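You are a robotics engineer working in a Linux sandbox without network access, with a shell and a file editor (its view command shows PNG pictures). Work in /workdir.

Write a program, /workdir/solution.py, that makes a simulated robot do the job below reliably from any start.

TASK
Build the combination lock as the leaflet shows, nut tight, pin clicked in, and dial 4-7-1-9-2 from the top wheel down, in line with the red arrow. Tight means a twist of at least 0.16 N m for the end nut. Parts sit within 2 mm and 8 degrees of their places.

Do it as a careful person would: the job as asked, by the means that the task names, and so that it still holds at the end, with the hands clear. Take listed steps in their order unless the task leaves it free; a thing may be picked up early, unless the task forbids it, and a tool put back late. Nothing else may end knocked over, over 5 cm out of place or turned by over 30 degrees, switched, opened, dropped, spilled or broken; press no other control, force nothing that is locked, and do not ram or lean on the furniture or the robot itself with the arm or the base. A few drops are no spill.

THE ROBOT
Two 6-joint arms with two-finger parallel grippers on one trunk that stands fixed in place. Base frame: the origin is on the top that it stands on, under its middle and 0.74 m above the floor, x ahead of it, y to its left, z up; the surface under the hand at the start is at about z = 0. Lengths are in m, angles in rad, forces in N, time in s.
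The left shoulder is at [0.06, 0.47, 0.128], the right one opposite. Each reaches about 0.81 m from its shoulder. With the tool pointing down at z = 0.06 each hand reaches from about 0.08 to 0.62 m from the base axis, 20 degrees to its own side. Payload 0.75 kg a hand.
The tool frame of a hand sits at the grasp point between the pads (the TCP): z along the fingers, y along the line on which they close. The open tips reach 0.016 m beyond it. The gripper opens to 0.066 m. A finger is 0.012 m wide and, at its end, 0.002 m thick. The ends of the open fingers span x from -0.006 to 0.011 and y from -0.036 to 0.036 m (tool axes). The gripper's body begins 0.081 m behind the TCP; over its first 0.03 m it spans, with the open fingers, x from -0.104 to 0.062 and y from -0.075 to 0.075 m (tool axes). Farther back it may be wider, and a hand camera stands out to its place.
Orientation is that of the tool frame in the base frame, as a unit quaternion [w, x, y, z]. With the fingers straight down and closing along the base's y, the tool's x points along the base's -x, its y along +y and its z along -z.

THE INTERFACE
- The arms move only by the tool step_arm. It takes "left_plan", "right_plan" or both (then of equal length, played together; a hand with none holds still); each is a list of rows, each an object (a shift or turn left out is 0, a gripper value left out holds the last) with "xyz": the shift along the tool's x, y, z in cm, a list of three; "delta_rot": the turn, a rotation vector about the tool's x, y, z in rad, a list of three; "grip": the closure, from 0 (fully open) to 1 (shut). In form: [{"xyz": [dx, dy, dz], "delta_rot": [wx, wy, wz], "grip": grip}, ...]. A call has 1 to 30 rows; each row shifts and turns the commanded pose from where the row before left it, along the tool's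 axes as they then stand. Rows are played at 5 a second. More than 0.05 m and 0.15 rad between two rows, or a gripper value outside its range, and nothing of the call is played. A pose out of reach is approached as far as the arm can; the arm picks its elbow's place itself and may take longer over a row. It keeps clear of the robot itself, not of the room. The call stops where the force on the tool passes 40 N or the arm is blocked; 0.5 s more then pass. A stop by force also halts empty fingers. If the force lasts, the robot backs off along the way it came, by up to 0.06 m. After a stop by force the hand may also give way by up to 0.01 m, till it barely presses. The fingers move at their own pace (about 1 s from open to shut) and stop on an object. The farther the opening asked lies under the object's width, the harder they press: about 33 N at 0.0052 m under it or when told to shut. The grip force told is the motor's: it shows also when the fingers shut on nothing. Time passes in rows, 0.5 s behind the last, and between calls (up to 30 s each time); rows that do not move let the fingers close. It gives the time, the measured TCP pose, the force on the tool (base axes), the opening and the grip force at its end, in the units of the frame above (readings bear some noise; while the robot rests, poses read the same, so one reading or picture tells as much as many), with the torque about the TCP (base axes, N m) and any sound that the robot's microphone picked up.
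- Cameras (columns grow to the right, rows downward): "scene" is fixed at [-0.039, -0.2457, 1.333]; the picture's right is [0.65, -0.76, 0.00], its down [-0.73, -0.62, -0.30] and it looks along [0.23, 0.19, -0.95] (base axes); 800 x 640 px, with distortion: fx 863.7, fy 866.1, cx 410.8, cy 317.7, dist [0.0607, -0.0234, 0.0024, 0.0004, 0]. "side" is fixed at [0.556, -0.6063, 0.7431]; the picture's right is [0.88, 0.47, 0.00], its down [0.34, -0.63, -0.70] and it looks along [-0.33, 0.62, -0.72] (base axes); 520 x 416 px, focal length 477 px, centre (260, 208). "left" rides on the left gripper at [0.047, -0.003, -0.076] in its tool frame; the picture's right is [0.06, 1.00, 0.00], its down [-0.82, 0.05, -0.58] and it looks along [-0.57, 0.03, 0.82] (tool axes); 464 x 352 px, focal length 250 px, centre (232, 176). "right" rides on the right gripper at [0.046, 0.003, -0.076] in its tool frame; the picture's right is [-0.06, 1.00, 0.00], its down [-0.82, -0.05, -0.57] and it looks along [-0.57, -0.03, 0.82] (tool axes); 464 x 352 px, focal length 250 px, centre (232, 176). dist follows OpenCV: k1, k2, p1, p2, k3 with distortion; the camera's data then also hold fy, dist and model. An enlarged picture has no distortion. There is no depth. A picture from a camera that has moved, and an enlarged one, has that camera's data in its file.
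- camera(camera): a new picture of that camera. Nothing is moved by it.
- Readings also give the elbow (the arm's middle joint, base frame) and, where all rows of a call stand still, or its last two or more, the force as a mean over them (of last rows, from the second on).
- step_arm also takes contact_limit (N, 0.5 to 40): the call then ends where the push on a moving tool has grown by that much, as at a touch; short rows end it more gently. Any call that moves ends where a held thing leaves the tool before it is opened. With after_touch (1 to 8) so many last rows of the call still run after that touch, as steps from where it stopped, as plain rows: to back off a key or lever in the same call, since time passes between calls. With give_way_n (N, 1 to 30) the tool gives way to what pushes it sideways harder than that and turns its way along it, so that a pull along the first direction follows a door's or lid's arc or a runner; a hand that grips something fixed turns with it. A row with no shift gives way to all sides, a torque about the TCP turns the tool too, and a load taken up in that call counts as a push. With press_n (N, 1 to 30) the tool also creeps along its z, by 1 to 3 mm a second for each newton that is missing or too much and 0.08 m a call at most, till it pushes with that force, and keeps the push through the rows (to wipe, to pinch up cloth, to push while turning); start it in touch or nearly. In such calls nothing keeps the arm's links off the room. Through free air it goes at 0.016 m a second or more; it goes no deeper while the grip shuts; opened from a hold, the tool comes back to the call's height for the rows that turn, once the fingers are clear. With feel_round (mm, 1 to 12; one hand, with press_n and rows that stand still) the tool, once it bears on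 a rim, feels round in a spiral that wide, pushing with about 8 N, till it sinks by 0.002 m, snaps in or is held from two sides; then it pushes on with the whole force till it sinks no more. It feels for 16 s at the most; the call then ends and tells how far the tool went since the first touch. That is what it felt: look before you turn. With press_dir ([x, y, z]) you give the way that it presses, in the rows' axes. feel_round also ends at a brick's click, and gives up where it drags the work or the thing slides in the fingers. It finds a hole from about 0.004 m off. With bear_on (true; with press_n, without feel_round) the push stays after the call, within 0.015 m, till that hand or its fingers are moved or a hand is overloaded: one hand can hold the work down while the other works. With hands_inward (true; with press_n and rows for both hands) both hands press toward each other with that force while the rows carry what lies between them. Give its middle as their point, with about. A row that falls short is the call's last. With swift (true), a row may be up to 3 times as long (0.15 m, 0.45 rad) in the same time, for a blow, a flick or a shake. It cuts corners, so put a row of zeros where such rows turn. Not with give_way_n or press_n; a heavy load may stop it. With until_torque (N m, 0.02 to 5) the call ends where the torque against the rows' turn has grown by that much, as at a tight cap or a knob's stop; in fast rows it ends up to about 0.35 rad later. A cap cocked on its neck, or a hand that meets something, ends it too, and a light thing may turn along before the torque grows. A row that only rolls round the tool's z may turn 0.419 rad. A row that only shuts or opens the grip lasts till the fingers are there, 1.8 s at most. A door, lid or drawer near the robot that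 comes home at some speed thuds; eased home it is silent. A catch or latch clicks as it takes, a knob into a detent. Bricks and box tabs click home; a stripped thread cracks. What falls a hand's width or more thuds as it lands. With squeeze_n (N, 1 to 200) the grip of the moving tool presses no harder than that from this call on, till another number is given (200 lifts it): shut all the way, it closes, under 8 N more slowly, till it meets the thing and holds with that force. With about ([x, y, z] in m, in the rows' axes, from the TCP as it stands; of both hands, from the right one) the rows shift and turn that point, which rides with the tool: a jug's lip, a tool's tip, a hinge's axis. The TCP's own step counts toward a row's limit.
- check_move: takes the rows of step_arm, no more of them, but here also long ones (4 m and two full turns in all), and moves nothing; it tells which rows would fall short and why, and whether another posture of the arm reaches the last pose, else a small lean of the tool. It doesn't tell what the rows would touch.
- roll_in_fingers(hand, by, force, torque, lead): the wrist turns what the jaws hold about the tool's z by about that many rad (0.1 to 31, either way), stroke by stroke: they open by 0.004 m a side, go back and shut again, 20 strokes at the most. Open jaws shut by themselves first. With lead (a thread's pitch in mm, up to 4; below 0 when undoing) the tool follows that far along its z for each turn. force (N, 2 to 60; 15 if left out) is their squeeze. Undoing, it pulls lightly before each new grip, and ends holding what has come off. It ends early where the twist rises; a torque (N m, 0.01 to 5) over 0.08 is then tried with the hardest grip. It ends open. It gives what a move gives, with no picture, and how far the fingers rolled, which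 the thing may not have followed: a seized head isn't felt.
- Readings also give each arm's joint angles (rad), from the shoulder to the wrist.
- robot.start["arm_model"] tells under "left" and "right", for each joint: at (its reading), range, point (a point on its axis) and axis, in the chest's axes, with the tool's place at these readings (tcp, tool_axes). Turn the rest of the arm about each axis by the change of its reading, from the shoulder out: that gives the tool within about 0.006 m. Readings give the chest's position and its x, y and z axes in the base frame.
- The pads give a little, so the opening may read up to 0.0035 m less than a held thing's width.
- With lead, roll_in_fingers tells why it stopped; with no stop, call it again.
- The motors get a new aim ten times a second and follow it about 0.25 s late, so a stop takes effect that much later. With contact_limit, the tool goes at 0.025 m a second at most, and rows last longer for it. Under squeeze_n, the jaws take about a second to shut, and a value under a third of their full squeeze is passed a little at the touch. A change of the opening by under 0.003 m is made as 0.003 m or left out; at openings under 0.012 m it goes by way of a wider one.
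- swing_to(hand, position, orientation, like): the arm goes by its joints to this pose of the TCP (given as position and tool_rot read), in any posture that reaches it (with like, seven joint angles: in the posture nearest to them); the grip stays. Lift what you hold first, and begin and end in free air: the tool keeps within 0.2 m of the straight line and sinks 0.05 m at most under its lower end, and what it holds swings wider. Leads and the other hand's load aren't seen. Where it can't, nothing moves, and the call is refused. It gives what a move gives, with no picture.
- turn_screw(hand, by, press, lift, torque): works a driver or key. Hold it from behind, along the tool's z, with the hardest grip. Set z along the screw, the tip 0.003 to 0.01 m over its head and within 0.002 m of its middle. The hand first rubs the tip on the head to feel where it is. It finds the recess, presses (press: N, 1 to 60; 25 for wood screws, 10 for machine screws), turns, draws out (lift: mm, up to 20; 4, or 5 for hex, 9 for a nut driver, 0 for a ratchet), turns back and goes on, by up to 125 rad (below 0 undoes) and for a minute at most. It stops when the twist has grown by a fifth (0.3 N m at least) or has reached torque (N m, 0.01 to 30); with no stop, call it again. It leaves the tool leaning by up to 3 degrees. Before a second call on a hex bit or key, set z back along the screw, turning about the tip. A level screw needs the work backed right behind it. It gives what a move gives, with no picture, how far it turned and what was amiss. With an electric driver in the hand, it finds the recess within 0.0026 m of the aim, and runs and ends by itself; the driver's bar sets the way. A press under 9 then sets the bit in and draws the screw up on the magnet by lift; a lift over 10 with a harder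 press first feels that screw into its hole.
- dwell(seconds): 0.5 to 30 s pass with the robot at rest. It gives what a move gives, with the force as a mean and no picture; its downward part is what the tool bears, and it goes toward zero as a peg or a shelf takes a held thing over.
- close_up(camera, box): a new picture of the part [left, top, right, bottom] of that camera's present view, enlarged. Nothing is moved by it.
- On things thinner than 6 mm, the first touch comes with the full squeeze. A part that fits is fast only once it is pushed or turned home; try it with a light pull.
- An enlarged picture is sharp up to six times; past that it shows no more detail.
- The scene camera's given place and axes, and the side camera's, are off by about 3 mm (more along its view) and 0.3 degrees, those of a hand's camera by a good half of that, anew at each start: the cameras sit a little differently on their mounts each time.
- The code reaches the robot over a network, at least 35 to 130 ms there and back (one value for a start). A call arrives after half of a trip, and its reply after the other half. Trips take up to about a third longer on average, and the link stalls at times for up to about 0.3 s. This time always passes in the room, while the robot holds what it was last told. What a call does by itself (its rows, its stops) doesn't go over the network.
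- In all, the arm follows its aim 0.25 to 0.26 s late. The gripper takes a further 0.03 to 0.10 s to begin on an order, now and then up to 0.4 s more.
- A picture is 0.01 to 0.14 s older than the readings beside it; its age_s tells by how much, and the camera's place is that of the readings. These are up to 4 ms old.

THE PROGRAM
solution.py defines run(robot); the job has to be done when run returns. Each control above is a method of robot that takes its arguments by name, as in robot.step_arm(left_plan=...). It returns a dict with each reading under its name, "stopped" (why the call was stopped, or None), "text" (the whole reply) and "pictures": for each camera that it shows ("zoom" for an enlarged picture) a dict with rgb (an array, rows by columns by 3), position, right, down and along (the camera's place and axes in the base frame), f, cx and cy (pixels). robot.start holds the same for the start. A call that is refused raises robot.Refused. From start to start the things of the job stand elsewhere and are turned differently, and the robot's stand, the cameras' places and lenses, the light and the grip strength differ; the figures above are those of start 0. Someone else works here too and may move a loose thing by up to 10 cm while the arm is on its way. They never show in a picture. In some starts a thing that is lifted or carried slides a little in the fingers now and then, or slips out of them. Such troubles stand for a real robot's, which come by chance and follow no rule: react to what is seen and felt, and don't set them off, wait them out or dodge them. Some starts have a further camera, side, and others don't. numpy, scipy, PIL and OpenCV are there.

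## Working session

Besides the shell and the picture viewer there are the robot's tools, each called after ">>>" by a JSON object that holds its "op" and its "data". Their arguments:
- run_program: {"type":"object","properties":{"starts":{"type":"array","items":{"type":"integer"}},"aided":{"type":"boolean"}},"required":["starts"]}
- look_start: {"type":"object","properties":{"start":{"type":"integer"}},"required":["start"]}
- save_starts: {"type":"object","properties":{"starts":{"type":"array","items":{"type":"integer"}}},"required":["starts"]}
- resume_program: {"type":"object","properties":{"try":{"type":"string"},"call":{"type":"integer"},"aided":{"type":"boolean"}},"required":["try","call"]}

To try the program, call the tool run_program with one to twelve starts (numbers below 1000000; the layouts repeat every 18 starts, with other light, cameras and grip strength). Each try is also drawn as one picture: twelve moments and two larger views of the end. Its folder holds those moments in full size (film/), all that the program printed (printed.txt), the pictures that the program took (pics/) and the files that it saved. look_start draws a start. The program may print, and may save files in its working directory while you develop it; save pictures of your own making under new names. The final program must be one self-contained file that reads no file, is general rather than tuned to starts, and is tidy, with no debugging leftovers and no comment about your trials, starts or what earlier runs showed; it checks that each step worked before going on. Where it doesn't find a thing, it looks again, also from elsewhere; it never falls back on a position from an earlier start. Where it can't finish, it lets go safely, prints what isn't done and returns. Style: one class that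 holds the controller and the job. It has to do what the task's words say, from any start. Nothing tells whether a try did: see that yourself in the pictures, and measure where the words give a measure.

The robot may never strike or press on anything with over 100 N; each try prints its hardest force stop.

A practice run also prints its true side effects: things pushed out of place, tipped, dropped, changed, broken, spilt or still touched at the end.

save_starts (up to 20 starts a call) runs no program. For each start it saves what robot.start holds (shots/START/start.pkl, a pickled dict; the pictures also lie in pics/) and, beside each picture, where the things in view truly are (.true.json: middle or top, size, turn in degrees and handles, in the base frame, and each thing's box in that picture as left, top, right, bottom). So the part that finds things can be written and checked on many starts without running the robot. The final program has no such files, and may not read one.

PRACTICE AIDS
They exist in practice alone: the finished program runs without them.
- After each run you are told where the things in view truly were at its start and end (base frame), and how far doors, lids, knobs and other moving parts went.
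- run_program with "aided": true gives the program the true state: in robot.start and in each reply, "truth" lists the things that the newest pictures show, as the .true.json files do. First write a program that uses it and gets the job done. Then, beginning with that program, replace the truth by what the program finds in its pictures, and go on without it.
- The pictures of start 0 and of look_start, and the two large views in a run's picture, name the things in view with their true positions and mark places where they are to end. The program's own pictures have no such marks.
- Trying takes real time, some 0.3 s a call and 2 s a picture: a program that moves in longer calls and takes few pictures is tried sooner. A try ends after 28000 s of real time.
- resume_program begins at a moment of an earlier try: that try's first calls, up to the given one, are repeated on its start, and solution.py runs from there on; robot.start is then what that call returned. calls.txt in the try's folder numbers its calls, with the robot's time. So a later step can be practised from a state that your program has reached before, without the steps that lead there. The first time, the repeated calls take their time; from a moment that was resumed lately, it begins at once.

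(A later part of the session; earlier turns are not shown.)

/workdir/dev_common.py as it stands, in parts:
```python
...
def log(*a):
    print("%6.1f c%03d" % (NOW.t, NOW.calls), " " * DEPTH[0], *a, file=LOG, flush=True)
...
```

```bash
cd /workdir && grep -n "DONE" runs/022_start40/log.txt; awk '/DONE 7/{f=1} f' runs/022_start40/log.txt | cut -c1-190 | head -120
```

```text
118:  77.6 c086  add_part -> None DONE 0 hub real 138
194: 111.5 c119  add_part -> None DONE 1 wheel real 191
268: 144.1 c150  add_part -> None DONE 2 hub real 258
341: 174.4 c180  add_part -> None DONE 3 wheel real 307
419: 208.6 c215  add_part -> None DONE 4 hub real 407
495: 242.6 c248  add_part -> None DONE 5 wheel real 481
584: 299.1 c298  add_part -> None DONE 6 hub real 624
661: 338.5 c332  add_part -> None DONE 7 wheel real 712
 338.5 c332  add_part -> None DONE 7 wheel real 712
 338.5 c332  add_part
 338.5 c332   fetch hub
 338.5 c332    best_grasp -> cost 0.88 left [171.0 168.9 0.0] lean 0.35
 338.5 c332    park right
 344.1 c334     travel -> True z 245.7 miss [ 2.9 -5.  -0.2 -0.6  1.  -0.3] sag [ 4  2 -7 -7  1  0] F [ 4.5 -1.3  2.6] gap 46.0
 344.1 c334    pick left hub True
 344.1 c334     hover left hub True
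 348.9 c336      travel -> True z 55.3 miss [-1.3 -3.5 -0.9 -0.9  1.1 -0.2] sag [  1  -1  -7  12 -10  -6] F [ 1.7 -0.6  3.6] gap 35.7
 348.9 c336     hover -> cost 0.88 
 348.9 c337     sight_part -> True sup 0.91/156 0.90/156 d079 res [ 0.53 -1.71  0.15 -0.07  0.47 -0.08] [170.2 170.6 0.0] yaw 77.5
 350.1 c338     steer -> True z 34.2 miss [-1.9 -1.   1.4 -0.5  0.3 -0.2] sag [  2  -5  -5  15 -11  -8] F [ 0.4 -0.4  2.8] gap 27.7
 350.1 c338     settle left [166.9 170.0 19.6] 0.0012
 350.9 c339      steer -> True z 33.3 miss [-0.6  1.3  0.8  0.2  0.1 -0.1] sag [ 2 -5 -5 18 -7 -8] F [-0.9 -0.1 -0.4] gap 27.7
 351.8 c340      steer -> True z 33.3 miss [-0.5  1.1  0.   0.1 -0.  -0.2] sag [ 2 -5 -5 20 -5 -8] F [ 0.2 -0.7  0.7] gap 27.7
 351.8 c340     settle -> True 
 351.8 c340     lower left [166.9 170.0 19.0] 0.0090
 353.0 c341      steer -> True z 22.4 miss [-0.1 -0.3  2.  -0.  -0.2 -0. ] sag [ 2 -6 -7 20 -2 -9] F [-0.2 -0.9  2.6] gap 27.7
 353.8 c342      steer -> True z 18.1 miss [-0.6 -0.8  0.9 -0.4 -0.2  0.1] sag [ 2 -8 -7 21 -2 -8] F [-0.8  2.5  2.3] gap 27.7
 353.8 c342     lower -> -0.0009 
 354.8 c343     grip -> None gap 20.5 z 18.0
 356.2 c344     steer -> True z 54.0 miss [ 0.5 -3.2  2.  -0.2 -0.1  0.3] sag [  2  -6 -13  23   2  -9] F [-0.8 -0.4 -4.9] gap 20.5
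 356.2 c345     sight_held -> True sup 0.80/112 d080 held [ 4.05  0.27 17.18] gap 20.5 axis [-19.2   0.5] yaw 110.1
 356.2 c345    pick -> True 
 356.2 c345   fetch -> left 
 356.2 c345   mount left
 356.2 c345    thread_on left
 356.2 c345     enter left 7
 360.7 c347      travel -> True z 135.2 miss [ 9.  -4.4  9.4 -1.9 -1.   0.8] sag [ -6  -9 -24  17 -12  -5] F [-9.8 21.6 -3.1] gap 20.5
 360.7 c347      pass_rim left 0 115.0000 7
 360.7 c349       sight_held -> True sup 0.62/108 0.74/106 d081 held [ 5.66  0.17 16.31] gap 20.5 axis [-26.4   1.3] yaw 107.4
 360.7 c349       sight_lock -> [263.7 -82.4 -0.1] sup 0.65/89 0.61/90 d082 res [-0.27 -0.36  0.01 -0.09 -0.15  0.23] local [ 0.28  0.3  -0.1   0.01  0.06 -0.08]
 360.7 c349       settle left [262.5 -80.2 132.0] 0.0015
 362.1 c350        steer -> True z 134.7 miss [ 7.  -1.3  0.3 -1.  -0.8  0.4] sag [-10 -11 -19  14 -28  -3] F [-2.6 -0.5  5.1] gap 20.5
 362.9 c351        steer -> True z 135.5 miss [ 5.5  1.2 -0.8  0.  -0.1  0.5] sag [-15 -11 -19  12 -29  -3] F [-6.   4.7  6.1] gap 20.5
 363.8 c352        steer -> True z 135.8 miss [ 4.3  1.7 -0.3  0.3 -0.   0.4] sag [-18 -11 -19  11 -30  -3] F [-6.6  7.3  1.6] gap 20.5
 364.6 c353        steer -> True z 136.1 miss [ 3.2  2.  -0.3  0.4 -0.   0.4] sag [-21 -11 -19  10 -27  -3] F [-6.3  6.8  2.4] gap 20.5
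 365.4 c354        steer -> True z 136.5 miss [ 2.3  1.8 -0.4  0.2  0.6  0.5] sag [-21 -11 -19   5 -24  -3] F [-7.9 10.8 -0.8] gap 20.5
 366.2 c355        steer -> True z 136.5 miss [1.5 2.1 0.1 0.5 0.7 0.5] sag [-24 -11 -19  10 -20  -3] F [-2.6 -3.3  5.9] gap 20.5
 366.2 c355       settle -> False 
 366.2 c355       lower left [262.5 -80.2 135.5]
 366.2 c355       lower -> 0.0010 
 366.2 c355       settle left [262.5 -80.2 132.0] 0.0007 4
 367.0 c356        steer -> True z 138.1 miss [ 0.5  1.4 -1.7  0.5  0.2  0.1] sag [-26 -11 -18  10 -19  -3] F [-10.1  14.5  -2.6] gap 20.5
 367.8 c357        steer -> True z 138.2 miss [ 0.1  1.3 -0.1  0.4  0.4  0.1] sag [-26 -11 -18  10 -14  -3] F [-3.9  2.4  2.2] gap 20.5
 368.6 c358        steer -> True z 138.4 miss [-0.1  0.8 -0.2  0.2  0.4  0.3] sag [-26 -11 -19   8 -12  -3] F [-8.3 13.  -1.9] gap 20.5
 369.4 c359        steer -> True z 138.7 miss [-0.3  0.9 -0.2  0.1  0.7  0.2] sag [-26 -11 -19  11 -10  -3] F [-4.1  1.5  1.8] gap 20.5
 369.4 c359       settle -> False 
 369.4 c359       lower left [262.5 -80.2 125.0] 0.0050
 370.6 c360        steer -> True z 135.2 miss [-0.9  0.4 -1.5 -0.1  0.8  0.3] sag [-26 -10 -18  11  -9  -3] F [-7.3 11.2  2.4] gap 20.5
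 371.9 c361        steer -> True z 133.6 miss [-0.5  0.8 -3.5  0.1  0.6  0.2] sag [-26 -10 -16  11 -10  -3] F [-6.8  6.9  6.1] gap 20.5
 373.1 c362        steer -> True z 131.1 miss [-0.1  1.  -2.5  0.2  0.4  0.2] sag [-26  -7 -15  10  -8  -3] F [-3.4  0.8  7.9] gap 20.5
 374.3 c363        steer -> True z 127.4 miss [-0.5  0.1 -1.3 -0.1  0.3  0.1] sag [-26  -7 -14  10  -9  -3] F [-6.6  9.3  4.8] gap 20.5
 375.1 c364        steer -> True z 126.8 miss [-0.2  0.3 -1.8 -0.1  0.3  0.1] sag [-26  -7 -11  12 -13  -3] F [-2.6 -1.8  6.5] gap 20.5
 375.9 c365        steer -> True z 126.9 miss [-0.3  0.5 -2.  -0.1  0.4  0.2] sag [-26  -7  -8  12 -16  -3] F [-1.9 -2.3  4.7] gap 20.5
 376.7 c366        steer -> True z 126.9 miss [-0.4  0.8 -2.   0.1  0.4  0.1] sag [-26  -7  -5  12 -16  -3] F [-0.2 -5.6  8. ] gap 20.5
 376.7 c366       lower -> 0.0020 
 376.7 c366      pass_rim -> True 
 376.7 c366     enter -> 0 
 376.7 c366     pass_rim left 0 100.0000 7
 376.7 c368      sight_held -> True sup 0.57/104 0.49/109 d083 held [ 8.38 -0.55 11.81] gap 20.5 axis [-30.2   3.2] yaw 102.5
 376.7 c368      sight_lock -> [263.6 -82.8 -0.0] sup 0.68/67 0.66/66 d084 res [-0.39  0.73  0.73  0.08  0.01  0.68] local [ 0.09 -0.04 -0.04  0.02  0.08 -0.05]
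 376.7 c368      settle left [263.7 -83.7 114.4] 0.0015
 377.8 c369       steer -> True z 126.2 miss [ 0.4 -3.1  0.7 -1.2  0.3 -0.5] sag [-26  -8 -11  12 -21  -8] F [-3.2 -2.3  4.5] gap 20.5
 378.6 c370       steer -> True z 126.0 miss [-0.9 -1.8  0.3 -0.4 -0.1  0.3] sag [-24  -8 -11  12 -22  -4] F [-8.6  9.8  1.6] gap 20.5
 379.4 c371       steer -> True z 126.3 miss [-1.  -1.2 -0.3 -0.  -0.7 -0.3] sag [-24  -8 -11  13 -24  -6] F [-5.3  3.7  2.7] gap 20.5
 380.2 c372       steer -> True z 126.6 miss [-1.6 -0.5 -0.3  0.2 -0.4 -0.3] sag [-23  -8 -11  12 -22  -6] F [-5.7  7.2  2.3] gap 20.5
 381.0 c373       steer -> True z 126.8 miss [-2.  -0.3 -0.2  0.1  0.2 -0.1] sag [-22  -8 -11  14 -21  -6] F [-2.9  1.5  2.5] gap 20.5
 381.9 c374       steer -> True z 127.0 miss [-2.1  0.3 -0.2  0.5 -0.3 -0.3] sag [-22  -8 -11  13 -18  -6] F [-2.9  2.6  2.2] gap 20.5
 381.9 c374      settle -> False 
 381.9 c374      lower left [263.7 -83.7 117.9]
 382.9 c375       steer -> True z 126.3 miss [-3.6  2.7 -8.3  1.3  0.6  0.2] sag [-20  -4  -8  16 -13  -6] F [-2.8  2.6  9.4] gap 20.5
 382.9 c375      lower -> 0.0083 
 382.9 c375      settle left [263.7 -83.7 114.4] 0.0007 4
 383.7 c376       steer -> True z 126.7 miss [-7.  -0.2 -0.4  0.9  0.1  0. ] sag [-18  -8 -12  12 -11   0] F [-5.   5.1  2.2] gap 20.5
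 384.6 c377       steer -> True z 127.1 miss [-6.7 -0.5 -0.4  0.6  0.2 -0.5] sag [-13  -8 -13  11  -2   1] F [-1.3  4.9 -0.2] gap 20.5
 385.4 c378       steer -> True z 127.4 miss [-6.  -0.7 -0.3  0.5  0.2 -0.7] sag [ -8  -8 -13  16   0   1] F [-0.7  2.1  1.4] gap 20.5
 386.2 c379       steer -> True z 127.3 miss [-5.4 -1.6  0.1  0.1  0.4 -0.6] sag [ -3  -8 -13  16   0   1] F [-1.8  5.2  1.2] gap 20.5
 386.2 c379      settle -> False 
 386.2 c379      lower left [263.7 -83.7 107.4] 0.0050
 387.5 c380       steer -> True z 127.0 miss [-4.7 -0.1 -4.7  0.6  0.3 -0.7] sag [  0  -6 -11  15   1   1] F [-0.9  2.2  7. ] gap 20.5
 387.5 c380      lower -> 0.0195 
 388.3 c381      steer -> True z 129.3 miss [ 1.6 -0.9  7.6 -0.8 -0.4  0.1] sag [ -3 -12 -18  16   2   1] F [-0.8 -2.  -4.1] gap 20.5
 389.1 c382      steer -> True z 133.3 miss [-0.7 -1.3  3.7 -0.6  0.2  0. ] sag [ -3 -14 -19  18   1   1] F [-0.8 -1.2 -4.7] gap 20.5
 389.1 c384      sight_held -> True sup 0.55/104 0.57/109 d085 held [ 8.23 -0.82 12.37] gap 20.5 axis [-30.1   4.6] yaw 99.8
 389.1 c384      sight_lock -> [263.4 -82.8 0.1] sup 0.59/56 0.54/57 d086 res [-0.48 -0.07 -0.71  0.2   0.35  0.96] local [-0.03 -0.08  0.12  0.03  0.01 -0.02]
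 389.1 c384      settle left [263.2 -83.4 115.0] 0.0015
 390.2 c385       steer -> True z 132.6 miss [-0.5  0.2  0.4 -0.  -0.3 -0.3] sag [ -3 -14 -20  17   3  -1] F [-1.5  1.7 -3.3] gap 20.5
 390.2 c385      settle -> True 
 390.2 c385      lower left [263.2 -83.4 118.5]
 391.6 c386       steer -> True z 126.5 miss [-0.2  1.6 -5.9  0.6 -0.2 -0.3] sag [ -3 -13 -14  17   0  -1] F [ 0.5 -2.1  7.3] gap 20.5
 392.7 c387       steer -> True z 126.2 miss [-0.4  2.  -7.7  0.8 -0.  -0.3] sag [ -3 -10  -8  16  -3  -1] F [-1.1  0.1  7. ] gap 20.5
 392.7 c387      lower -> 0.0077 
 392.7 c387      settle left [263.2 -83.4 115.0] 0.0007 4
 393.5 c388       steer -> True z 125.4 miss [-0.1  0.6  0.8  0.3 -0.1 -0.1] sag [ -3 -13 -14  16   0  -1] F [-2.4  4.4 -1.9] gap 20.5
 393.5 c388      settle -> True 
 393.5 c388      lower left [263.2 -83.4 108.0] 0.0050
 394.7 c389       steer -> True z 123.3 miss [-0.9  0.6 -3.   0.3  0.  -0.3] sag [ -3 -11 -12  17  -1  -1] F [-0.7  0.2  5.2] gap 20.5
 395.9 c390       steer -> True z 117.8 miss [-1.2 -0.8  0.5 -0.2 -0.  -0.3] sag [ -3 -12 -13  20  -1  -1] F [ 0.1 -2.5  3.9] gap 20.5
 397.1 c391       steer -> True z 115.7 miss [-1.   2.1 -2.9  0.8 -0.1 -0.5] sag [ -3 -12  -9  21  -1  -1] F [ 0.3 -2.8  6.2] gap 20.5
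 398.3 c392       steer -> True z 115.3 miss [-0.5  2.  -4.6  0.8 -0.3  0.1] sag [ -3 -10  -6  16   0   1] F [ 0.8 -2.7  6.8] gap 20.5
 398.3 c392      lower -> 0.0073 
 399.1 c393      steer -> True z 119.4 miss [ 0.4 -0.3  5.9 -0.3 -0.3 -0.2] sag [ -3 -15 -16  20   3  -1] F [ 0.8 -0.9 -5. ] gap 20.5
 399.9 c394      steer -> True z 123.9 miss [ 0.4 -0.2  1.4 -0.3 -0.2 -0.2] sag [ -3 -17 -13  19  -1  -1] F [ 0.7 -1.3 -5.2] gap 20.5
 399.9 c396      sight_held -> True sup 0.63/98 0.59/108 d087 held [ 8.86 -0.61 12.89] gap 20.5 axis [-32.9   4.2] yaw 99.5
 399.9 c396      sight_lock -> [263.4 -82.7 -0.2] sup 0.69/59 0.50/56 d088 res [ 0.06  4.12  5.21 -0.4  -1.22  0.96] local [-0.19  0.12 -0.16 -0.02 -0.07 -0.  ]
 399.9 c396      settle left [263.5 -82.7 115.5] 0.0015
 401.0 c397       steer -> True z 125.8 miss [-0.6  1.1 -1.9  0.6 -0.3 -0. ] sag [ -3 -17 -11  20  -1  -1] F [  3.8 -11.9   0. ] gap 20.5
 401.0 c397      settle -> True 
 401.0 c397      lower left [263.5 -82.7 119.0]
 402.0 c398       steer -> True z 121.5 miss [-1.5  0.4 -2.5  0.6 -0.1 -0.2] sag [ -3 -15 -13  23   2  -4] F [ 0.4 -0.4  2.8] gap 20.5
 402.8 c399       steer -> True z 119.5 miss [-0.3 -0.2 -0.5  0.4 -0.7 -0.3] sag [ -3 -15 -13  24   2  -4] F [-3.1  4.6  1.1] gap 20.5
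 402.8 c399      lower -> 0.0005 
 402.8 c399      settle left [263.5 -82.7 115.5] 0.0007 4
 402.8 c399      settle -> True 
 402.8 c399      lower left [263.5 -82.7 108.5] 0.0050
 404.0 c400       steer -> True z 115.6 miss [ 0.2  0.2 -1.1  0.5 -0.8 -0.4] sag [ -3 -15 -11  24  -1  -4] F [ 0.  -0.9  2.7] gap 20.5
 405.2 c401       steer -> True z 115.3 miss [-0.1  1.3 -4.7  1.  -0.6 -0.4] sag [ -3 -12  -9  22  -1  -4] F [-0.3 -0.9  4.5] gap 20.5
 405.2 c401      lower -> 0.0069 
 406.1 c402      steer -> True z 121.7 miss [ 1.6 -0.6  3.6 -0.5 -0.6  0.1] sag [ -3 -18 -10  20  -4  -4] F [ 0.4 -0.9 -5.1] gap 20.5
```

```bash
cd /workdir && for s in 37 42 44 45 47 48 51 52 53; do echo == $s; grep "sight_mounted ->" runs/022_start$s/log.txt | sed 's/.*TRUE//' | awk 'NR==2||NR==4||NR==6||NR==8||NR==10{print}' | awk '{printf "%s ", $NF} END{print ""}';  grep "sight_mounted ->" runs/022_start$s/log.txt | tail -1 | sed 's/.*TRUE//'; grep "read_dial ->" runs/022_start$s/log.txt | head -1 | sed 's/.*\] \[/[/'; done
```

```text
== 37
hub@42/90.0 wheel@55/125.0 wheel@66/-21.0 wheel@77/-63.0 wheel@88/56.0 
 hub@42/88.0 wheel@44/71.0 hub@53/90.0 wheel@55/123.0 hub@64/-91.0 wheel@66/-22.0 hub@75/89.0 wheel@77/-63.0 hub@86/89.0 wheel@88/55.0 collar@97/37.0 pin@67/-64.0 nut@105/110.0
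 652.1 c630   read_dial -> [np.float64(2.216568150032799), np.float64(-3.10668606854990 [ 127. -178. -104.   80.   71.] true [127.0, -177.0, -104.0, 81.0, 71.0] sup 0.92/84 0.93/84 0.84/154 d128 [110.0, -91.0]
== 42
hub@42/88.0 wheel@55/75.0 wheel@66/-125.0 wheel@77/-125.0 wheel@88/-155.0 
 wheel@44/38.0 hub@53/-91.0 wheel@55/77.0 hub@64/89.0 wheel@66/-124.0 hub@75/-91.0 wheel@77/-123.0 hub@86/89.0 wheel@88/-158.0 collar@97/-145.0 pin@68/-44.0 nut@105/-80.0
 866.9 c851   read_dial -> [np.float64(2.8099800957108707), np.float64(-2.2863813201125 [ 161. -131.   -1.  142.  -76.] true [160.0, -131.0, -2.0, 141.0, -76.0] sup 0.93/83 0.93/83 0.76/153 d140 [-80.0, -90.0]
== 44
wheel@44/15.0 wheel@55/-117.0 wheel@66/-169.0 wheel@77/-159.0 wheel@88/-116.0 
 hub@42/-90.0 wheel@44/13.0 hub@53/-90.0 wheel@55/-118.0 hub@64/-90.0 wheel@66/-167.0 hub@75/-90.0 wheel@77/-159.0 hub@86/-90.0 wheel@88/-117.0 collar@97/-52.0 pin@67/-37.0 nut@105/120.0
 718.1 c656   read_dial -> [np.float64(-3.0194196059501905), np.float64(1.1519173063162 [-173.   66.   42.  178. -116.] true [-175.0, 64.0, 41.0, 177.0, -117.0] sup 0.93/82 0.91/82 0.76/155 d144 [120.0, -90.0]
== 45
wheel@44/-88.0 wheel@55/41.0 wheel@66/102.0 wheel@77/-107.0 wheel@88/-160.0 
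 hub@42/90.0 wheel@44/-89.0 hub@53/90.0 wheel@55/47.0 hub@64/90.0 wheel@66/102.0 hub@75/-90.0 wheel@77/-108.0 hub@86/-90.0 wheel@88/-160.0 collar@97/-43.0 pin@67/-124.0 nut@105/173.0
 732.8 c628   read_dial -> [np.float64(-1.2566370614359172), np.float64(-1.780235837034 [ -72. -102.  131.  127.  -73.] true [-73.0, -101.0, 132.0, 126.0, -74.0] sup 0.94/81 0.94/81 0.78/154 d117 [173.0, -90.0]
== 47
wheel@44/-87.0 wheel@55/-97.0 wheel@66/108.0 wheel@77/-33.0 wheel@88/-45.0 
 hub@42/-91.0 wheel@44/-88.0 hub@53/89.0 wheel@55/-98.0 hub@64/89.0 wheel@66/107.0 hub@75/-91.0 wheel@77/-33.0 hub@86/89.0 wheel@88/-44.0 collar@97/28.0 pin@67/-53.0 nut@105/55.0
 696.4 c607   read_dial -> [np.float64(-1.2915436464758034), np.float64(0.7679448708775 [-74.  44. 128.  51. 170.] true [-74.0, 44.0, 127.0, 51.0, 170.0] sup 0.91/82 0.89/82 0.81/154 d119 [55.0, -90.0]
== 48
wheel@44/108.0 wheel@55/-125.0 wheel@66/107.0 wheel@77/-43.0 wheel@88/101.0 
 hub@42/89.0 wheel@44/106.0 hub@53/-91.0 wheel@55/-127.0 hub@64/89.0 wheel@66/106.0 hub@75/-91.0 wheel@77/-43.0 hub@86/89.0 wheel@88/102.0 collar@97/-98.0 pin@67/-57.0 nut@105/11.0
 641.8 c625   read_dial -> [np.float64(1.6057029118347828), np.float64(1.29154364647580 [ 92.  74. 128.  62.  23.] true [92.0, 73.0, 128.0, 61.0, 24.0] sup 0.93/83 0.91/83 0.76/156 d131 [11.0, -90.0]
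== 51
wheel@44/-128.0 wheel@55/-49.0 wheel@66/138.0 wheel@77/151.0 wheel@88/-30.0 
 hub@42/-93.0 wheel@44/-130.0 hub@53/88.0 wheel@55/-50.0 hub@64/88.0 wheel@66/136.0 hub@75/88.0 wheel@77/150.0 hub@86/88.0 wheel@88/-32.0 collar@97/87.0 pin@67/-91.0 nut@105/82.0
 749.4 c672   read_dial -> [np.float64(-0.5759586531581284), np.float64(-0.052359877559 [ -33.   -3.   99. -131.  160.] true [-32.0, -4.0, 98.0, -132.0, 158.0] sup 0.87/82 0.88/82 0.77/154 d128 [82.0, -90.0]
== 52
hub@42/91.0 wheel@55/176.0 wheel@66/63.0 wheel@77/37.0 wheel@88/43.0 
 hub@42/90.0 wheel@44/51.0 hub@53/90.0 wheel@55/170.0 hub@64/-90.0 wheel@66/63.0 hub@75/-90.0 wheel@77/39.0 hub@86/90.0 wheel@88/46.0 collar@97/-59.0 pin@67/-79.0 nut@105/-109.0
 880.4 c983   read_dial -> [np.float64(2.5481807079117207), np.float64(2.35619449019234 [146. 135. 171. -20.  81.] true [147.0, 136.0, 171.0, -21.0, 80.0] sup 0.91/83 0.89/83 0.79/154 d150 [-109.0, -91.0]
== 53
hub@42/-89.0 wheel@55/135.0 wheel@66/-41.0 wheel@77/-177.0 wheel@88/-180.0 
 hub@42/-90.0 wheel@44/-108.0 hub@53/-90.0 wheel@55/132.0 hub@64/90.0 wheel@66/-43.0 hub@75/90.0 wheel@77/-178.0 hub@86/-90.0 wheel@88/178.0 collar@97/-154.0 pin@67/-95.0 nut@105/-108.0
 732.3 c708   read_dial -> [np.float64(-0.9424777960769379), np.float64(3.0543261909900 [ -54.  175.  -82. -163.  -51.] true [-54.0, 174.0, -83.0, -164.0, -52.0] sup 0.95/85 0.89/85 0.83/153 d125 [-108.0, -90.0]
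```

```bash
cd /workdir && awk '/DONE 7/{f=1} f' runs/022_start40/log.txt | cut -c1-190 | sed -n '120,330p' | grep -v "settle\|steer" | head -90; ls runs/022_start40 | head -5; ls runs/022_start40/*.jpg | sed -n '75,110p' | xargs -n1 basename | tr '\n' ' '
```

```text
 406.1 c404      sight_held -> True sup 0.57/97 0.71/98 d089 held [ 8.27 -0.   15.15] gap 20.5 axis [-35.2   1.6] yaw 99.8
 406.1 c404      sight_lock -> [263.4 -83.0 0.2] sup 0.56/48 0.62/50 d090 res [ 0.59 -2.81 -3.36  0.27  0.19 -0.65] local [-0.08 -0.29  0.24  0.07  0.03 -0.02]
 408.0 c406      lower left [261.5 -80.5 120.8]
 409.6 c408      lower -> -0.0006 
 411.4 c410      lower left [261.5 -80.5 110.3] 0.0050
 414.8 c413      lower -> 0.0039 
 415.6 c416      sight_held -> True sup 0.78/95 d091 held [ 8.25  0.11 15.3 ] gap 20.5 axis [-35.    1.1] yaw 100.3
 415.6 c416      sight_lock -> [263.7 -83.5 0.3] sup 0.78/48 0.58/45 d092 res [ 1.3   1.92  1.64 -0.29 -1.33 -1.1 ] local [ 0.1  -0.52  0.27 -0.    0.08  0.01]
 416.7 c417      lower left [262.6 -79.7 120.9]
 416.7 c417      lower -> -0.0006 
 419.1 c420      lower left [262.6 -79.7 110.4] 0.0050
 423.5 c424      lower -> 0.0038 
 424.4 c427      sight_held -> True sup 0.74/95 d093 held [ 8.11  0.09 15.35] gap 20.5 axis [-34.9   1. ] yaw 99.9
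 424.4 c427      sight_lock -> [262.5 -83.2 0.2] sup 0.78/37 0.59/41 d094 res [ 2.21 -5.56 -5.86  1.25  0.29  0.14] local [-0.92 -0.36  0.15 -0.04 -0.19  0.01]
 426.3 c429      lower left [261.2 -81.5 120.8]
 427.1 c430      lower -> 0.0000 
 427.1 c430      lower left [261.2 -81.5 110.3] 0.0050
 431.9 c434      lower -> 0.0035 
 432.7 c437      sight_held -> True sup 0.76/83 d095 held [ 8.11  0.14 15.45] gap 20.5 axis [-34.7   0.8] yaw 100.0
 432.7 c437      sight_lock -> None sup 0.70/22 d096 res [ 2.21 -5.56 -5.86  1.25  0.29  0.14] 
 433.7 c438      lower left [262.4 -80.1 120.7]
 433.7 c438      lower -> -0.0013 
 433.7 c438      lower left [262.4 -80.1 110.2] 0.0050
 438.1 c442      lower -> 0.0031 
 438.1 c442     pass_rim -> True 
 438.1 c442     lower left [263.0 -80.8 103.2] 0.0080
 439.4 c443     lower -> 0.0093 
 440.1 c446     sight_held -> True sup 0.74/74 d097 held [ 8.1   0.16 15.4 ] gap 20.5 axis [-34.    0.9] yaw 99.8
 440.1 c446     sight_lock -> [262.9 -83.2 0.2] sup 0.55/48 0.68/28 d098 res [-1.25  0.83  0.76  2.45  1.9   0.83] local [-0.46 -0.42  0.23  0.01 -0.07  0.02]
 440.1 c446     lower left [261.8 -80.7 103.4] 0.0080
 442.6 c448     lower -> 0.0016 
 442.6 c448     let_go left 0.0000
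 443.6 c449      grip -> None gap 28.5 z 103.7
 445.0 c450    thread_on -> True 
 445.0 c450    sight_mounted left
 445.0 c451     sight_lock -> None sup 0.22/65 d099 res [-1.25  0.83  0.76  2.45  1.9   0.83] 
 448.7 c453     travel -> True z 158.1 miss [ 3.9  2.3 -2.7  0.3 -0.1  0.9] sag [ -4 -14  -6  21  -3  -4] F [  3.6 -11.3   3.2] gap 28.5
 448.7 c454     sight_lock -> None sup 0.45/156 d100 res [-1.25  0.83  0.76  2.45  1.9   0.83] 
 451.9 c456     travel -> True z 153.4 miss [-2.8 -1.6  1.4 -0.2  0.2 -0.3] sag [  0 -15  -8  25  -1  -4] F [  5.2 -11.5   0.7] gap 28.5
 451.9 c457     sight_lock -> [263.6 -82.4 0.0] sup 0.66/149 0.62/149 d101 res [-0.21 -0.19 -0.05  0.05  0.22  0.12] local [ 0.18  0.2   0.04  0.02 -0.09 -0.07]
 451.9 c457    sight_mounted -> None sup 0.10/90 0.00/111 0.00/109 0.00/109 0.00/120 0.00/133 0.00/133 0.00/145 d102 TRUE wheel@20/2.0 hub@22/-9.0
 451.9 c457   mount -> False 
 451.9 c457   empty_hands
 451.9 c457   survey
 451.9 c457    park left 0.4500
 458.0 c459     travel -> True z 253.5 miss [-1.9  4.4 -8.1  0.6  2.8  0.2] sag [ 7  7 -2 -1  3  3] F [4.8 1.  2.7] gap 28.5
 458.0 c459    park right 0.4500
 458.0 c476    tiles -> (namespace(rgb=array([[[131, 131, 115],
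        [133, 134, 1 scene
 458.0 c476   survey -> None lock [263.6 -81.9 0.0] leaflet [451.3 -102.1 0.0] pin[238.8 -183.1 6.0] collar[326.6 18.5 0.0] hub[324.5 -47.1 0.0] wheel[334.0 -127.6 0.0] nut[194.6 98.3 0.0]
 458.0 c476   fetch hub
 458.0 c476    best_grasp -> cost 1.50 right [324.5 -47.1 0.0] lean 0.00
 458.0 c476    pick right hub True
 458.0 c476     hover right hub True
 467.0 c478      travel -> True z 47.9 miss [-0.3 -3.8  5.2  0.8  0.2 -0.8] sag [ -1 -18  14   1  -8   3] F [-5.8 -8.3  0.2] gap 35.7
 467.0 c478     hover -> cost 1.50 
 467.0 c479     sight_part -> True sup 0.93/172 0.91/172 d103 res [-0.54 -1.29  0.93 -0.6   0.82 -0.02] [324.7 -46.1 0.0] yaw 34.4
 469.4 c481     lower right [325.7 -44.4 17.5] 0.0090
 471.4 c483     lower -> -0.0001 
 472.4 c484     grip -> None gap 20.9 z 17.1
 473.8 c486     sight_held -> True sup 0.81/122 d104 held [ 2.58  0.   16.91] gap 20.9 axis [-0.1  0.4] yaw -155.1
 473.8 c486    pick -> True 
 473.8 c486   fetch -> right 
 473.8 c486   mount right
 473.8 c486    thread_on right
 473.8 c486     enter right 7
 477.2 c488      travel -> True z 144.5 miss [ 1.2  0.  -0.5 -0.4  0.1 -0.3] sag [ -2 -19   7   6  -2   6] F [ 0.  -1.2  2.3] gap 20.9
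 477.2 c488      pass_rim right 0 115.0000 7
 477.2 c490       sight_held -> True sup 0.91/123 d105 held [ 2.54  0.04 17.06] gap 20.9 axis [-0.1  0.4] yaw -154.9
 477.2 c490       sight_lock -> [264.1 -81.5 -0.3] sup 0.67/109 0.66/109 d106 res [-0.13 -0.08  0.68 -0.44 -0.07  0.  ] local [ 0.11  0.   -0.29  0.11 -0.01 -0.03]
 477.2 c490       lower right [266.4 -80.8 135.3]
 478.5 c491       lower -> 0.0005 
 478.5 c491       lower right [266.4 -80.8 124.8] 0.0050
 482.5 c495       lower -> -0.0014 
 482.5 c495      pass_rim -> True 
 482.5 c495     enter -> 0 
 482.5 c495     pass_rim right 0 100.0000 7
 482.5 c497      sight_held -> True sup 0.78/123 d107 held [ 2.55  0.03 17.08] gap 20.9 axis [0.3 0.5] yaw -154.6
 482.5 c497      sight_lock -> [264.1 -81.7 -0.3] sup 0.68/106 0.69/107 d108 res [-0.19  0.09  0.6  -0.4  -0.04  0.  ] local [ 0.16 -0.16 -0.31  0.15 -0.   -0.04]
 482.5 c497      lower right [266.6 -81.0 120.3]
 483.6 c498      lower -> 0.0003 
 484.5 c499      lower right [266.6 -81.0 109.8] 0.0050
 486.5 c501      lower -> 0.0003 
 486.5 c501     pass_rim -> True 
 486.5 c501     lower right [267.3 -80.9 103.1] 0.0080
 487.5 c502     lower -> -0.0002 
 487.5 c502     let_go right 0.0000
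 488.5 c503      grip -> None gap 28.1 z 102.2
 489.9 c504    thread_on -> True 
 489.9 c504    sight_mounted right
calls.txt
d001_c026_fingers.jpg
d002_c027_fingers.jpg
d003_c030_lock.jpg
d004_c033_lock.jpg
d075_c322_held.jpg d076_c322_lock.jpg d077_c332_lock.jpg d078_c332_seat.jpg d079_c337_part.jpg d080_c345_held.jpg d081_c349_held.jpg d082_c349_lock.jpg d083_c368_held.jpg d084_c368_lock.jpg d085_c384_held.jpg d086_c384_lock.jpg d087_c396_held.jpg d088_c396_lock.jpg d089_c404_held.jpg d090_c404_lock.jpg d091_c416_held.jpg d092_c416_lock.jpg d093_c427_held.jpg d094_c427_lock.jpg d095_c437_held.jpg d096_c437_lock.jpg d097_c446_held.jpg d098_c446_lock.jpg d099_c451_lock.jpg d100_c454_lock.jpg d101_c457_lock.jpg d102_c457_seat.jpg d103_c479_part.jpg d104_c486_held.jpg d105_c490_held.jpg d106_c490_lock.jpg d107_c497_held.jpg d108_c497_lock.jpg d109_c505_lock.jpg d110_c508_lock.jpg 
```

```bash
cd /workdir && cat mont.py; R=runs/022_start40; python3 mont.py v/m.jpg 3 $R/d081* $R/d082* $R/d089* $R/d095* $R/d098* $R/d099* $R/d100* $R/d101* $R/d110* 2>&1 | tail -3; sed -n '/ 432.7 c437      sight_held/,/445.0 c450    thread_on/p' $R/log.txt | cut -c1-170
```

```text
import sys,cv2,numpy as np
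def mont(files,out,cols,scale=1.0,labels=None):
    ims=[cv2.imread(f) if isinstance(f,str) else f for f in files]
    ims=[cv2.resize(i,None,fx=scale,fy=scale,interpolation=cv2.INTER_AREA if scale<1 else cv2.INTER_CUBIC) for i in ims]
    h=max(i.shape[0] for i in ims);w=max(i.shape[1] for i in ims)
    rows=(len(ims)+cols-1)//cols
    M=np.zeros((rows*h,cols*w,3),np.uint8)
    for k,i in enumerate(ims):
        i=i.copy()
        if i.ndim==2: i=cv2.cvtColor(i,cv2.COLOR_GRAY2BGR)
        lab=labels[k] if labels else (files[k].split('/')[-1][:-4] if isinstance(files[k],str) else str(k))
        cv2.putText(i,lab,(3,14),0,0.45,(0,255,255),1)
        M[k//cols*h:k//cols*h+i.shape[0],k%cols*w:k%cols*w+i.shape[1]]=i
    cv2.imwrite(out,M)
if __name__=='__main__':
    mont(sys.argv[4:],sys.argv[1],int(sys.argv[2]),float(sys.argv[3]))
    mont(sys.argv[4:],sys.argv[1],int(sys.argv[2]),float(sys.argv[3]))
                                                   ~~~~~^^^^^^^^^^^^^
ValueError: could not convert string to float: 'runs/022_start40/d081_c349_held.jpg'
 432.7 c437      sight_held -> True sup 0.76/83 d095 held [ 8.11  0.14 15.45] gap 20.5 axis [-34.7   0.8] yaw 100.0
 432.7 c437      sight_lock -> None sup 0.70/22 d096 res [ 2.21 -5.56 -5.86  1.25  0.29  0.14] 
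 432.7 c437      settle left [262.4 -80.1 117.2] 0.0015
 433.7 c438       steer -> True z 119.4 miss [-0.4  0.1  0.6  0.3 -0.4  0.1] sag [  1 -13 -16  21   0  -6] F [-1.2  3.3 -0.8] gap 20.5
 433.7 c438      settle -> True 
 433.7 c438      lower left [262.4 -80.1 120.7]
 433.7 c438      lower -> -0.0013 
 433.7 c438      settle left [262.4 -80.1 117.2] 0.0007 4
 433.7 c438      settle -> True 
 433.7 c438      lower left [262.4 -80.1 110.2] 0.0050
 434.9 c439       steer -> True z 117.5 miss [-0.6  1.4 -3.1  0.7 -0.4  0.1] sag [  1 -12 -15  21   2  -5] F [ 0.3 -1.7  3.4] gap 20.5
 436.1 c440       steer -> True z 114.1 miss [ 0.8  1.3 -1.5  0.4 -0.5  0.6] sag [  1 -12 -14  15   2   3] F [ 0.  -1.8  3.6] gap 20.5
 437.1 c441       steer -> True z 113.7 miss [-0.9  1.6 -3.6  0.8 -0.3 -0.3] sag [  1 -10 -12  16   3   0] F [ 0.6 -2.   6.1] gap 20.5
 438.1 c442       steer -> True z 113.2 miss [-0.5  0.9 -3.1  0.6 -0.2 -0.1] sag [  1  -8 -12  18   7   0] F [-1.5  5.   2.4] gap 20.5
 438.1 c442      lower -> 0.0031 
 438.1 c442     pass_rim -> True 
 438.1 c442     lower left [263.0 -80.8 103.2] 0.0080
 439.4 c443      steer -> True z 112.5 miss [-0.5  2.7 -7.3  0.5  0.1 -0.3] sag [  1  -7 -12  16   5   3] F [ 0.1 -1.1  7. ] gap 20.5
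 439.4 c443     lower -> 0.0093 
 440.1 c444     steer -> True z 118.1 miss [ 0.6 -1.1  1.4  0.2  0.3  0.1] sag [  1 -11 -17  16   2   3] F [ 2.4 -5.7 -2.7] gap 20.5
 440.1 c446     sight_held -> True sup 0.74/74 d097 held [ 8.1   0.16 15.4 ] gap 20.5 axis [-34.    0.9] yaw 99.8
 440.1 c446     sight_lock -> [262.9 -83.2 0.2] sup 0.55/48 0.68/28 d098 res [-1.25  0.83  0.76  2.45  1.9   0.83] local [-0.46 -0.42  0.23  0.01 -0.07  0.02]
 440.1 c446     lower left [261.8 -80.7 103.4] 0.0080
 441.6 c447      steer -> True z 110.0 miss [-1.4 -0.6  0.9 -0.  -0.4 -0.6] sag [  1 -12 -15  22   1  -7] F [-3.8  9.3 -0.3] gap 20.5
 442.6 c448      steer -> True z 105.0 miss [-1.2  1.2 -1.6  0.  -0.4 -0.2] sag [  1 -13  -9  26  -3 -13] F [ 0.3 -0.9  4.1] gap 20.5
 442.6 c448     lower -> 0.0016 
 442.6 c448     let_go left 0.0000
 443.6 c449      grip -> None gap 28.5 z 103.7
 445.0 c450     steer -> True z 137.6 miss [ 1.1 -0.3  2.8 -0.1 -0.1  0.2] sag [  1 -14 -11  25  -3 -11] F [-0.4 -0.4 -4.6] gap 28.5
 445.0 c450    thread_on -> True 
```

```bash
cd /workdir && R=runs/022_start40; python3 mont.py v/m.jpg 3 0.62 $R/d080* $R/d081* $R/d082* $R/d089* $R/d095* $R/d098* $R/d099* $R/d100* $R/d101* 
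```

```text
(no output)
```

View /workdir/v/m.jpg

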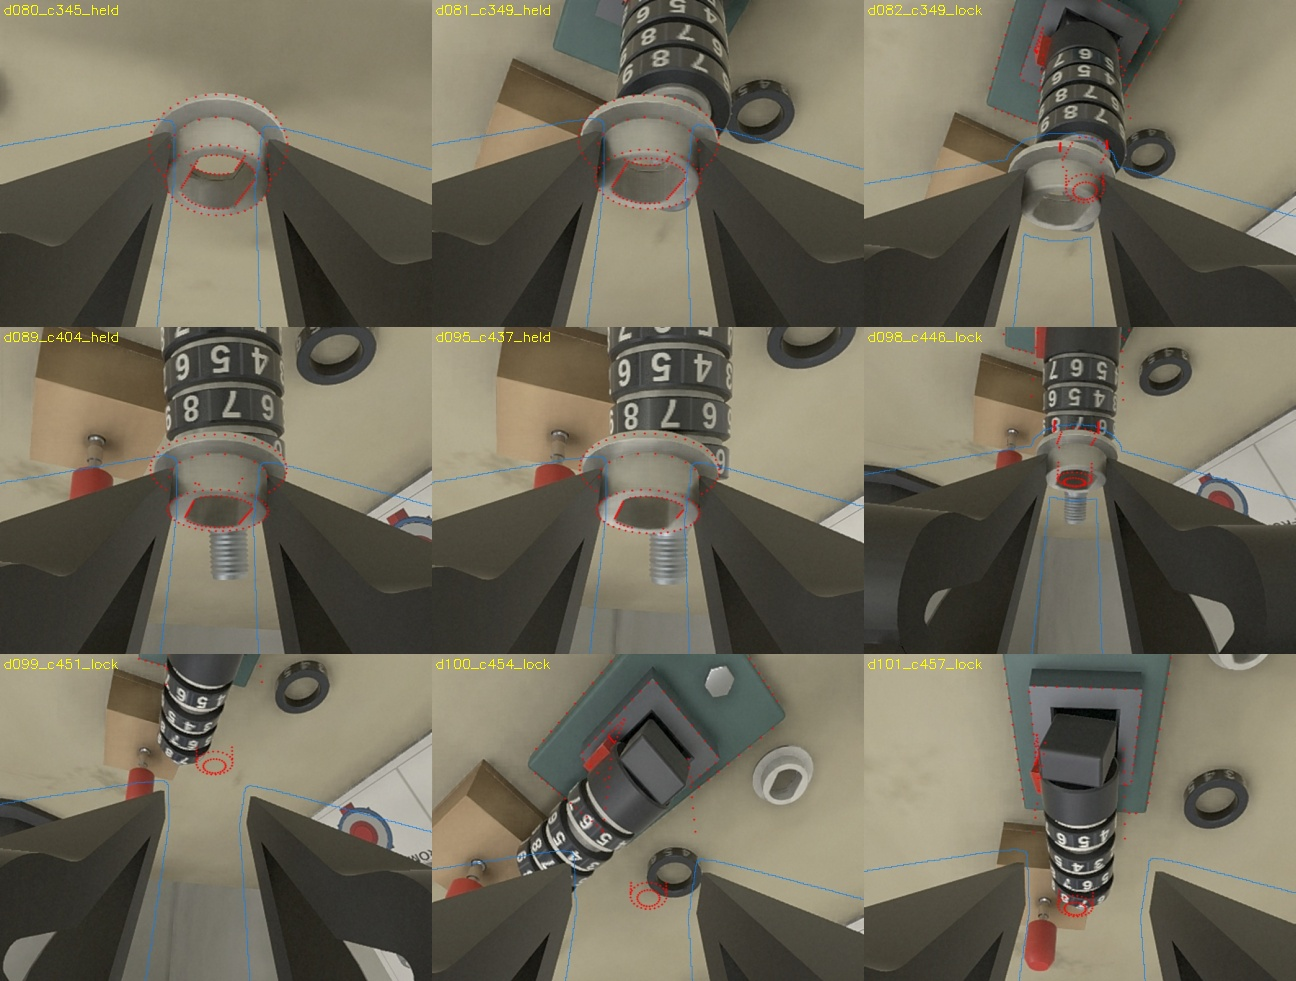

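```bash
cd /workdir && python3 - <<'E'
import glob,re
for f in sorted(glob.glob('runs/02[124]_start*/log.txt')):
    L=open(f).read().split('\n'); out=[]; lows=[]
    for i,l in enumerate(L):
        if re.search(r' enter (left|right)',l):
            for m in L[i:i+8]:
                if 'travel ->' in m:
                    lows.append(re.search(r'miss \[(.*?)\]',m)[1].split()[2]); break
        if re.search(r'settle (left|right) .* 0.0015$',l):
            for m in L[i+1:i+9]:
                if 'settle ->' in m: out.append('T' if 'True' in m else 'F'); break
    print(f.split('/')[1],''.join(out),' '.join(lows))
E
cat e15.py | head -40; head -20 runs/022_start50/log.txt | cut -c1-200; tail -25 runs/022_start38/log.txt | cut -c1-200
```

```text
021_start0 TTTTTTTTTTTTTTTTTTTTTTTTTTTTFTTTTTTTTTTTTTTTTTTTTTTTTTT -4.9 5.9 -1. -2.4 3.9 -5.2 5. -3.2 3.3 -1.5 -0.8 0.1 1.9
021_start10 TTTTTTTTTTTTTTTTTTTTTTTTTTTTTTTTTTTTTTTTTTTTTTTTTTTTTTT 0. -2.4 2.6 5.8 -2.1 3.2 -2.2 4.5 -2.8 14. 2.6 3.4 1.5
021_start13 TTTTTTTTTTTTTTTTTTTTTTTTTTTTTTTTTTTTTTTTTTTTTTTTTTTTTT -3.3 3.2 -2. -2.5 -1.1 -1. 8. -3. 6.9 0.6 -2.4 0.2 -3.3
021_start3 TTTTTTTTTTTTTTTTTTTTTTTTTTTTTTTTTTTTTTTTTTTTTTTTT -1. 1.9 -3.2 2.3 -3.7 -0.2 -2.8 1. -2.6 -3.3 -0.3 3.3 1.2
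021_start5 TTTTTTTTTTTTTTTTTTTTTTTTTTTTTTTTTTTTTTTTTTTTTTTTTTTTT 0.1 -6. 3. -1.5 0.7 -4.3 5.1 -9.9 7.6 -0.9 0.7 -5.5 7.8
021_start7 TTTTTTTTTTTTTTTTTTTTTTTTTTTTTTTTTTTTTTTTTTTTTTTTTT 4.5 -1.8 -2. 9.1 2.5 8.5 -1.5 -6.6 -0.4 -6.1 0.5 2.2 -4.6
022_start37 TTTTTTTTTTTTTTTTTTTTTTTTTTTTTTTTTTTTTTTTTTTTTTTTTT 1.8 2.8 -2.8 -1.6 -1. -3. -4.3 -2.2 -0.3 1.3 2.4 -1.4 -4.8
022_start38  
022_start40 TTTTTTTTTTTTTTTTTFFTTTTTTTTTT 0.3 3.6 -2.3 3.6 -1. 2.6 2.5 0.1 9.4 -0.5 -0.3
022_start42 TTTTTTTTTTTTTTTTTTTTTTTTTTTTTTTTTTTTTTTTTTTTTTTTTTTTT -4.1 8.9 -2.3 -5.5 3.4 -1.2 0.5 0.9 -2.3 12.1 -3.7 -0.9 -2.1
022_start44 TTTTTTTTTTTTTTTTTTTTTTTTTTTTTTTTTTTTTTTTTTTTTTTTTTTTTT 0. 2.2 -0.9 4.9 -6.5 -2.1 -3.4 4.4 -5.7 -0.5 -0.4 0.4 0.7
022_start45 TTTTTTTTTTTTTTTTTTTTTTTTTTTTTTTTTTTTTTTTTTTT 4.4 4.1 1.1 1.1 1.3 -3.2 2.1 -0.7 -0.1 -2.9 0.6 -5.4 5.6
022_start47 TTTTTTTTTTTTTTTTTTTTTTTTTTTTTTTTTTTTTTTTTTTTT 0.4 -1.9 1.5 -0.7 1.2 6.7 1.2 6.7 -1.5 0.6 0.9 -0.2 2.
022_start48 TTTTTTTTTTTTTTTTTTTTTTTTTTTTTTTTTTTTTTTTTTTTTTTTTT -2.4 2.6 -3. -1.6 -1. -2.7 -6.3 2.3 -0.6 1.6 -1.5 0.4 0.8
022_start50  
022_start51 TTTTTTTTTTTTTTTTTTTTTTTTTTTTTTTTTTTTTTTTTTTTTTTT 6.8 3.1 6.4 -1.2 2.1 6. 2.6 -3.3 -0.4 0. 1.4 4.9 2.9
022_start52 TTTTTTTTTTTTTTTTTTTTTTTTTTTTTTTTTTTTTTTTTTTTTTTTTTTTTTTTT -1.2 1.9 -2.4 1.2 7.5 11.7 1.4 3.8 5.3 1.8 -3.1 -0.1 1.7 1.5
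022_start53 TTTTTTTTTTTTTTTTTTTTTTTTTTTTTTTTTTTTTTTTTTTTTT 0.1 -5.5 0.9 0. 1.7 -1.2 0.1 -1.2 -0.6 -1.5 1.4 0.1 -3.4
024_start37 TTTTTTTTTT -1.1 -0.8 -2.2 1.9
024_start44 TTTTTTTTT -5.5 1.8 -3.5 5.6
024_start48 TTTTTTTTT -2.5 4. -1.5 -1.3
024_start53 TTTTTTTTTT -1.5 -3.6 4.2 -1.9
import glob,pickle,json,multiprocessing as mp
exec(''.join(open(f).read() for f in sorted(glob.glob('/workdir/src/*.py'))))
KINDS = {"wheel hub": "hub", "number wheel": "wheel", "thrust collar": "collar", "end nut": "nut", "locking pin": "pin"}
def things(n):
    T={}
    for f in glob.glob(f'shots/{n}/pics/*.true.json'):
        d=json.load(open(f))
        for t in (d if isinstance(d,list) else d.get('things',d)): T[t['name'],tuple(t['centre'])]=t
    return list(T.values())
def make(n):
    job=LockBuilder(Record(start=pickle.load(open(f'shots/{n}/start.pkl','rb'))))
    job.allowed=lambda *a:True
    for t in things(n):
        c,yaw=np.array(t['centre']),np.radians(t['yaw']+90)
        if t['name']=='combination lock body': job.lock=upright([c[0]+.0017,c[1],0],yaw)
        elif t['name']=='pin stand': job.stand=upright([c[0],c[1],0],yaw)
        elif 'leaflet' in t['name']: job.leaflet=upright([c[0],c[1],0],yaw)@pose([-.0965,0,0])
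        elif t['name'] in KINDS: job.loose.append(Record(kind=KINDS[t['name']],frame=upright([c[0],c[1],t['foot_top_z'][0]],yaw),surveyed=True))
    for a in job.arms: a.lock=job.lock
    return job
def one(n):
    job=make(n)
    if job.lock is None: return f'{n} no lock'
    s=f'{n:2d} lock {job.lock[:2,3].round(2)} '
    job.loose=[p for p in job.loose if p.kind in('nut','pin')];job.count=11
    f=lambda p:'None' if p is None else '%s %.2f lean %.2f'%(p.arm.name[0],p.cost,np.arccos(-p.tool[2,2]))
    s+='nut '+f(job.best_grasp('nut',True))+' / '+f(job.best_grasp('nut',False));job.count=12
    s+=' pin '+f(job.best_grasp('pin',True))+str([p.frame[:2,3].round(2) for p in job.loose if p.kind=='pin']);job.count=13
    arm=min(job.arms,key=lambda a:stretch(a.chain,job.straddle_pose(a,128)))
    s+=' %s stretch %.3f room %s'%(arm.name[0],stretch(arm.chain,job.straddle_pose(arm,128)),np.round(job.roll_room(arm,46),1))
    s+=' q6 %s'%[None if q is None else round(q[5],2) for q in [posture(arm.chain,job.straddle_pose(arm,108,t)) for t in (-2.5,0,2.5)]]
    return s
if __name__=='__main__':
    with mp.Pool(2) as p: print('\n'.join(p.map(one,range(18))).replace('np.float64','').replace('array',''))
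   0.0 c000  survey
   0.0 c000   park left 0.4500
   0.0 c000    travel -> False z 267.8 miss [-134.8  261.1  -22.3   -1.6    0.1  -62.2] sag [0 0 0 0 0 0] F [ 0.2 -1.2 -1.6] gap 66.0
   0.0 c000  empty_hands
   0.0 c000  park left
   0.0 c000   travel -> False z 267.8 miss [-134.8  261.1  -22.3   -1.6    0.1  -62.2] sag [0 0 0 0 0 0] F [ 0.2 -1.2 -1.6] gap 66.0
   0.0 c000  real time 0.07345390319824219
  28.4 c040     sight_lock -> [213.4 22.8 -0.0] sup 0.90/241 0.89/241 d003 res [-0.01  0.    0.    0.02  0.01 -0.04] local [ 0.01  0.01 -0.02 -0.01 -0.02  0.01]
  31.6 c042     travel -> True z 161.9 miss [ 0.  -1.7 -1.3  0.1  0.5 -0. ] sag [-1 -5 -6 10 -1 -3] F [ -1.7 -12.8  -3.9] gap 65.9
  31.6 c043     sight_lock -> [213.3 22.8 -0.0] sup 0.89/262 0.89/262 d004 res [-0.01 -0.    0.04 -0.01 -0.06  0.02] local [ 0.01 -0.   -0.01  0.01  0.04 -0.01]
  36.4 c045     travel -> True z 162.0 miss [ 0.3 -2.  -1.4 -0.4 -0.   0.3] sag [-2 -6  0  8  2 -7] F [ 4.1 12.1  1. ] gap 65.9
  36.4 c046     sight_lock -> [213.4 22.8 0.1] sup 0.89/239 0.89/239 d005 res [-0.11 -0.   -0.14 -0.02  0.06  0.04] local [ 0.09  0.02  0.09  0.01 -0.05 -0.02]
  39.4 c048     travel -> True z 145.3 miss [ 0.8  0.6 -2.2  0.2  0.2  0.1] sag [ -6  -2   1  26  -6 -25] F [3.3 8.1 0.5] gap 65.9
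  39.4 c049     sight_lock -> [213.4 22.6 0.1] sup 0.74/198 0.74/198 d006 res [-0.05  0.08 -0.04  0.23 -0.12  0.15] local [ 0.07 -0.13  0.13 -0.11  0.06 -0.01]
  42.8 c051     travel -> True z 146.7 miss [ 1.7 -1.1  3.8 -0.1 -1.2 -1.1] sag [-2 -7 -2  9 -1 -8] F [ -4.7 -13.7  -3.7] gap 65.9
  42.8 c052     sight_lock -> [213.5 22.6 0.1] sup 0.92/254 0.92/254 d007 res [-0.2   0.12 -0.16 -0.01  0.13 -0.  ] local [ 0.18 -0.11  0.1   0.   -0.11  0.  ]
  42.8 c052    pick right hub True
  42.8 c052     hover right hub True
  46.5 c054      travel -> True z 53.3 miss [ 0.1 -1.1 -0.2 -0.1  0.2 -0.6] sag [ -4 -10   5  12  -4  -2] F [-0.1  2.   3.6] gap 36.0
  46.5 c054     hover -> cost 0.01 
  46.5 c055     sight_part -> False sup 0.05/118 d008 res [-0.2   0.12 -0.16 -0.01  0.13 -0.  ] [100.0 64.6 0.0] yaw 31.8
  46.5 c055    pick -> False 
  46.5 c055   empty_hands
  46.5 c055   survey
  46.5 c055    park left 0.4500
  46.5 c055    park right 0.4500
  46.5 c055     travel -> False z 53.3 miss [ 141.8 -625.5  192.2    0.2    0.1 -116.4] sag [ -4 -10   5  12  -4  -2] F [-0.1  2.   3.6] gap 36.0
  46.5 c055  empty_hands
  46.5 c055  park left
  46.5 c055  park right
  46.5 c055   travel -> False z 53.3 miss [ 141.8 -625.5  192.2    0.2    0.1 -116.4] sag [ -4 -10   5  12  -4  -2] F [-0.1  2.   3.6] gap 36.0
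  46.5 c055  real time 82.71902823448181
```

>>> {"op": "save_starts", "data": {"starts": [50,38]}}

```text
shots/50: start.pkl, pics/000_scene.true.json, pics/000_right.true.json, pics/000_left.true.json, pics/000_side.true.json
shots/38: start.pkl, pics/000_scene.true.json, pics/000_right.true.json, pics/000_left.true.json, pics/000_side.true.json
```

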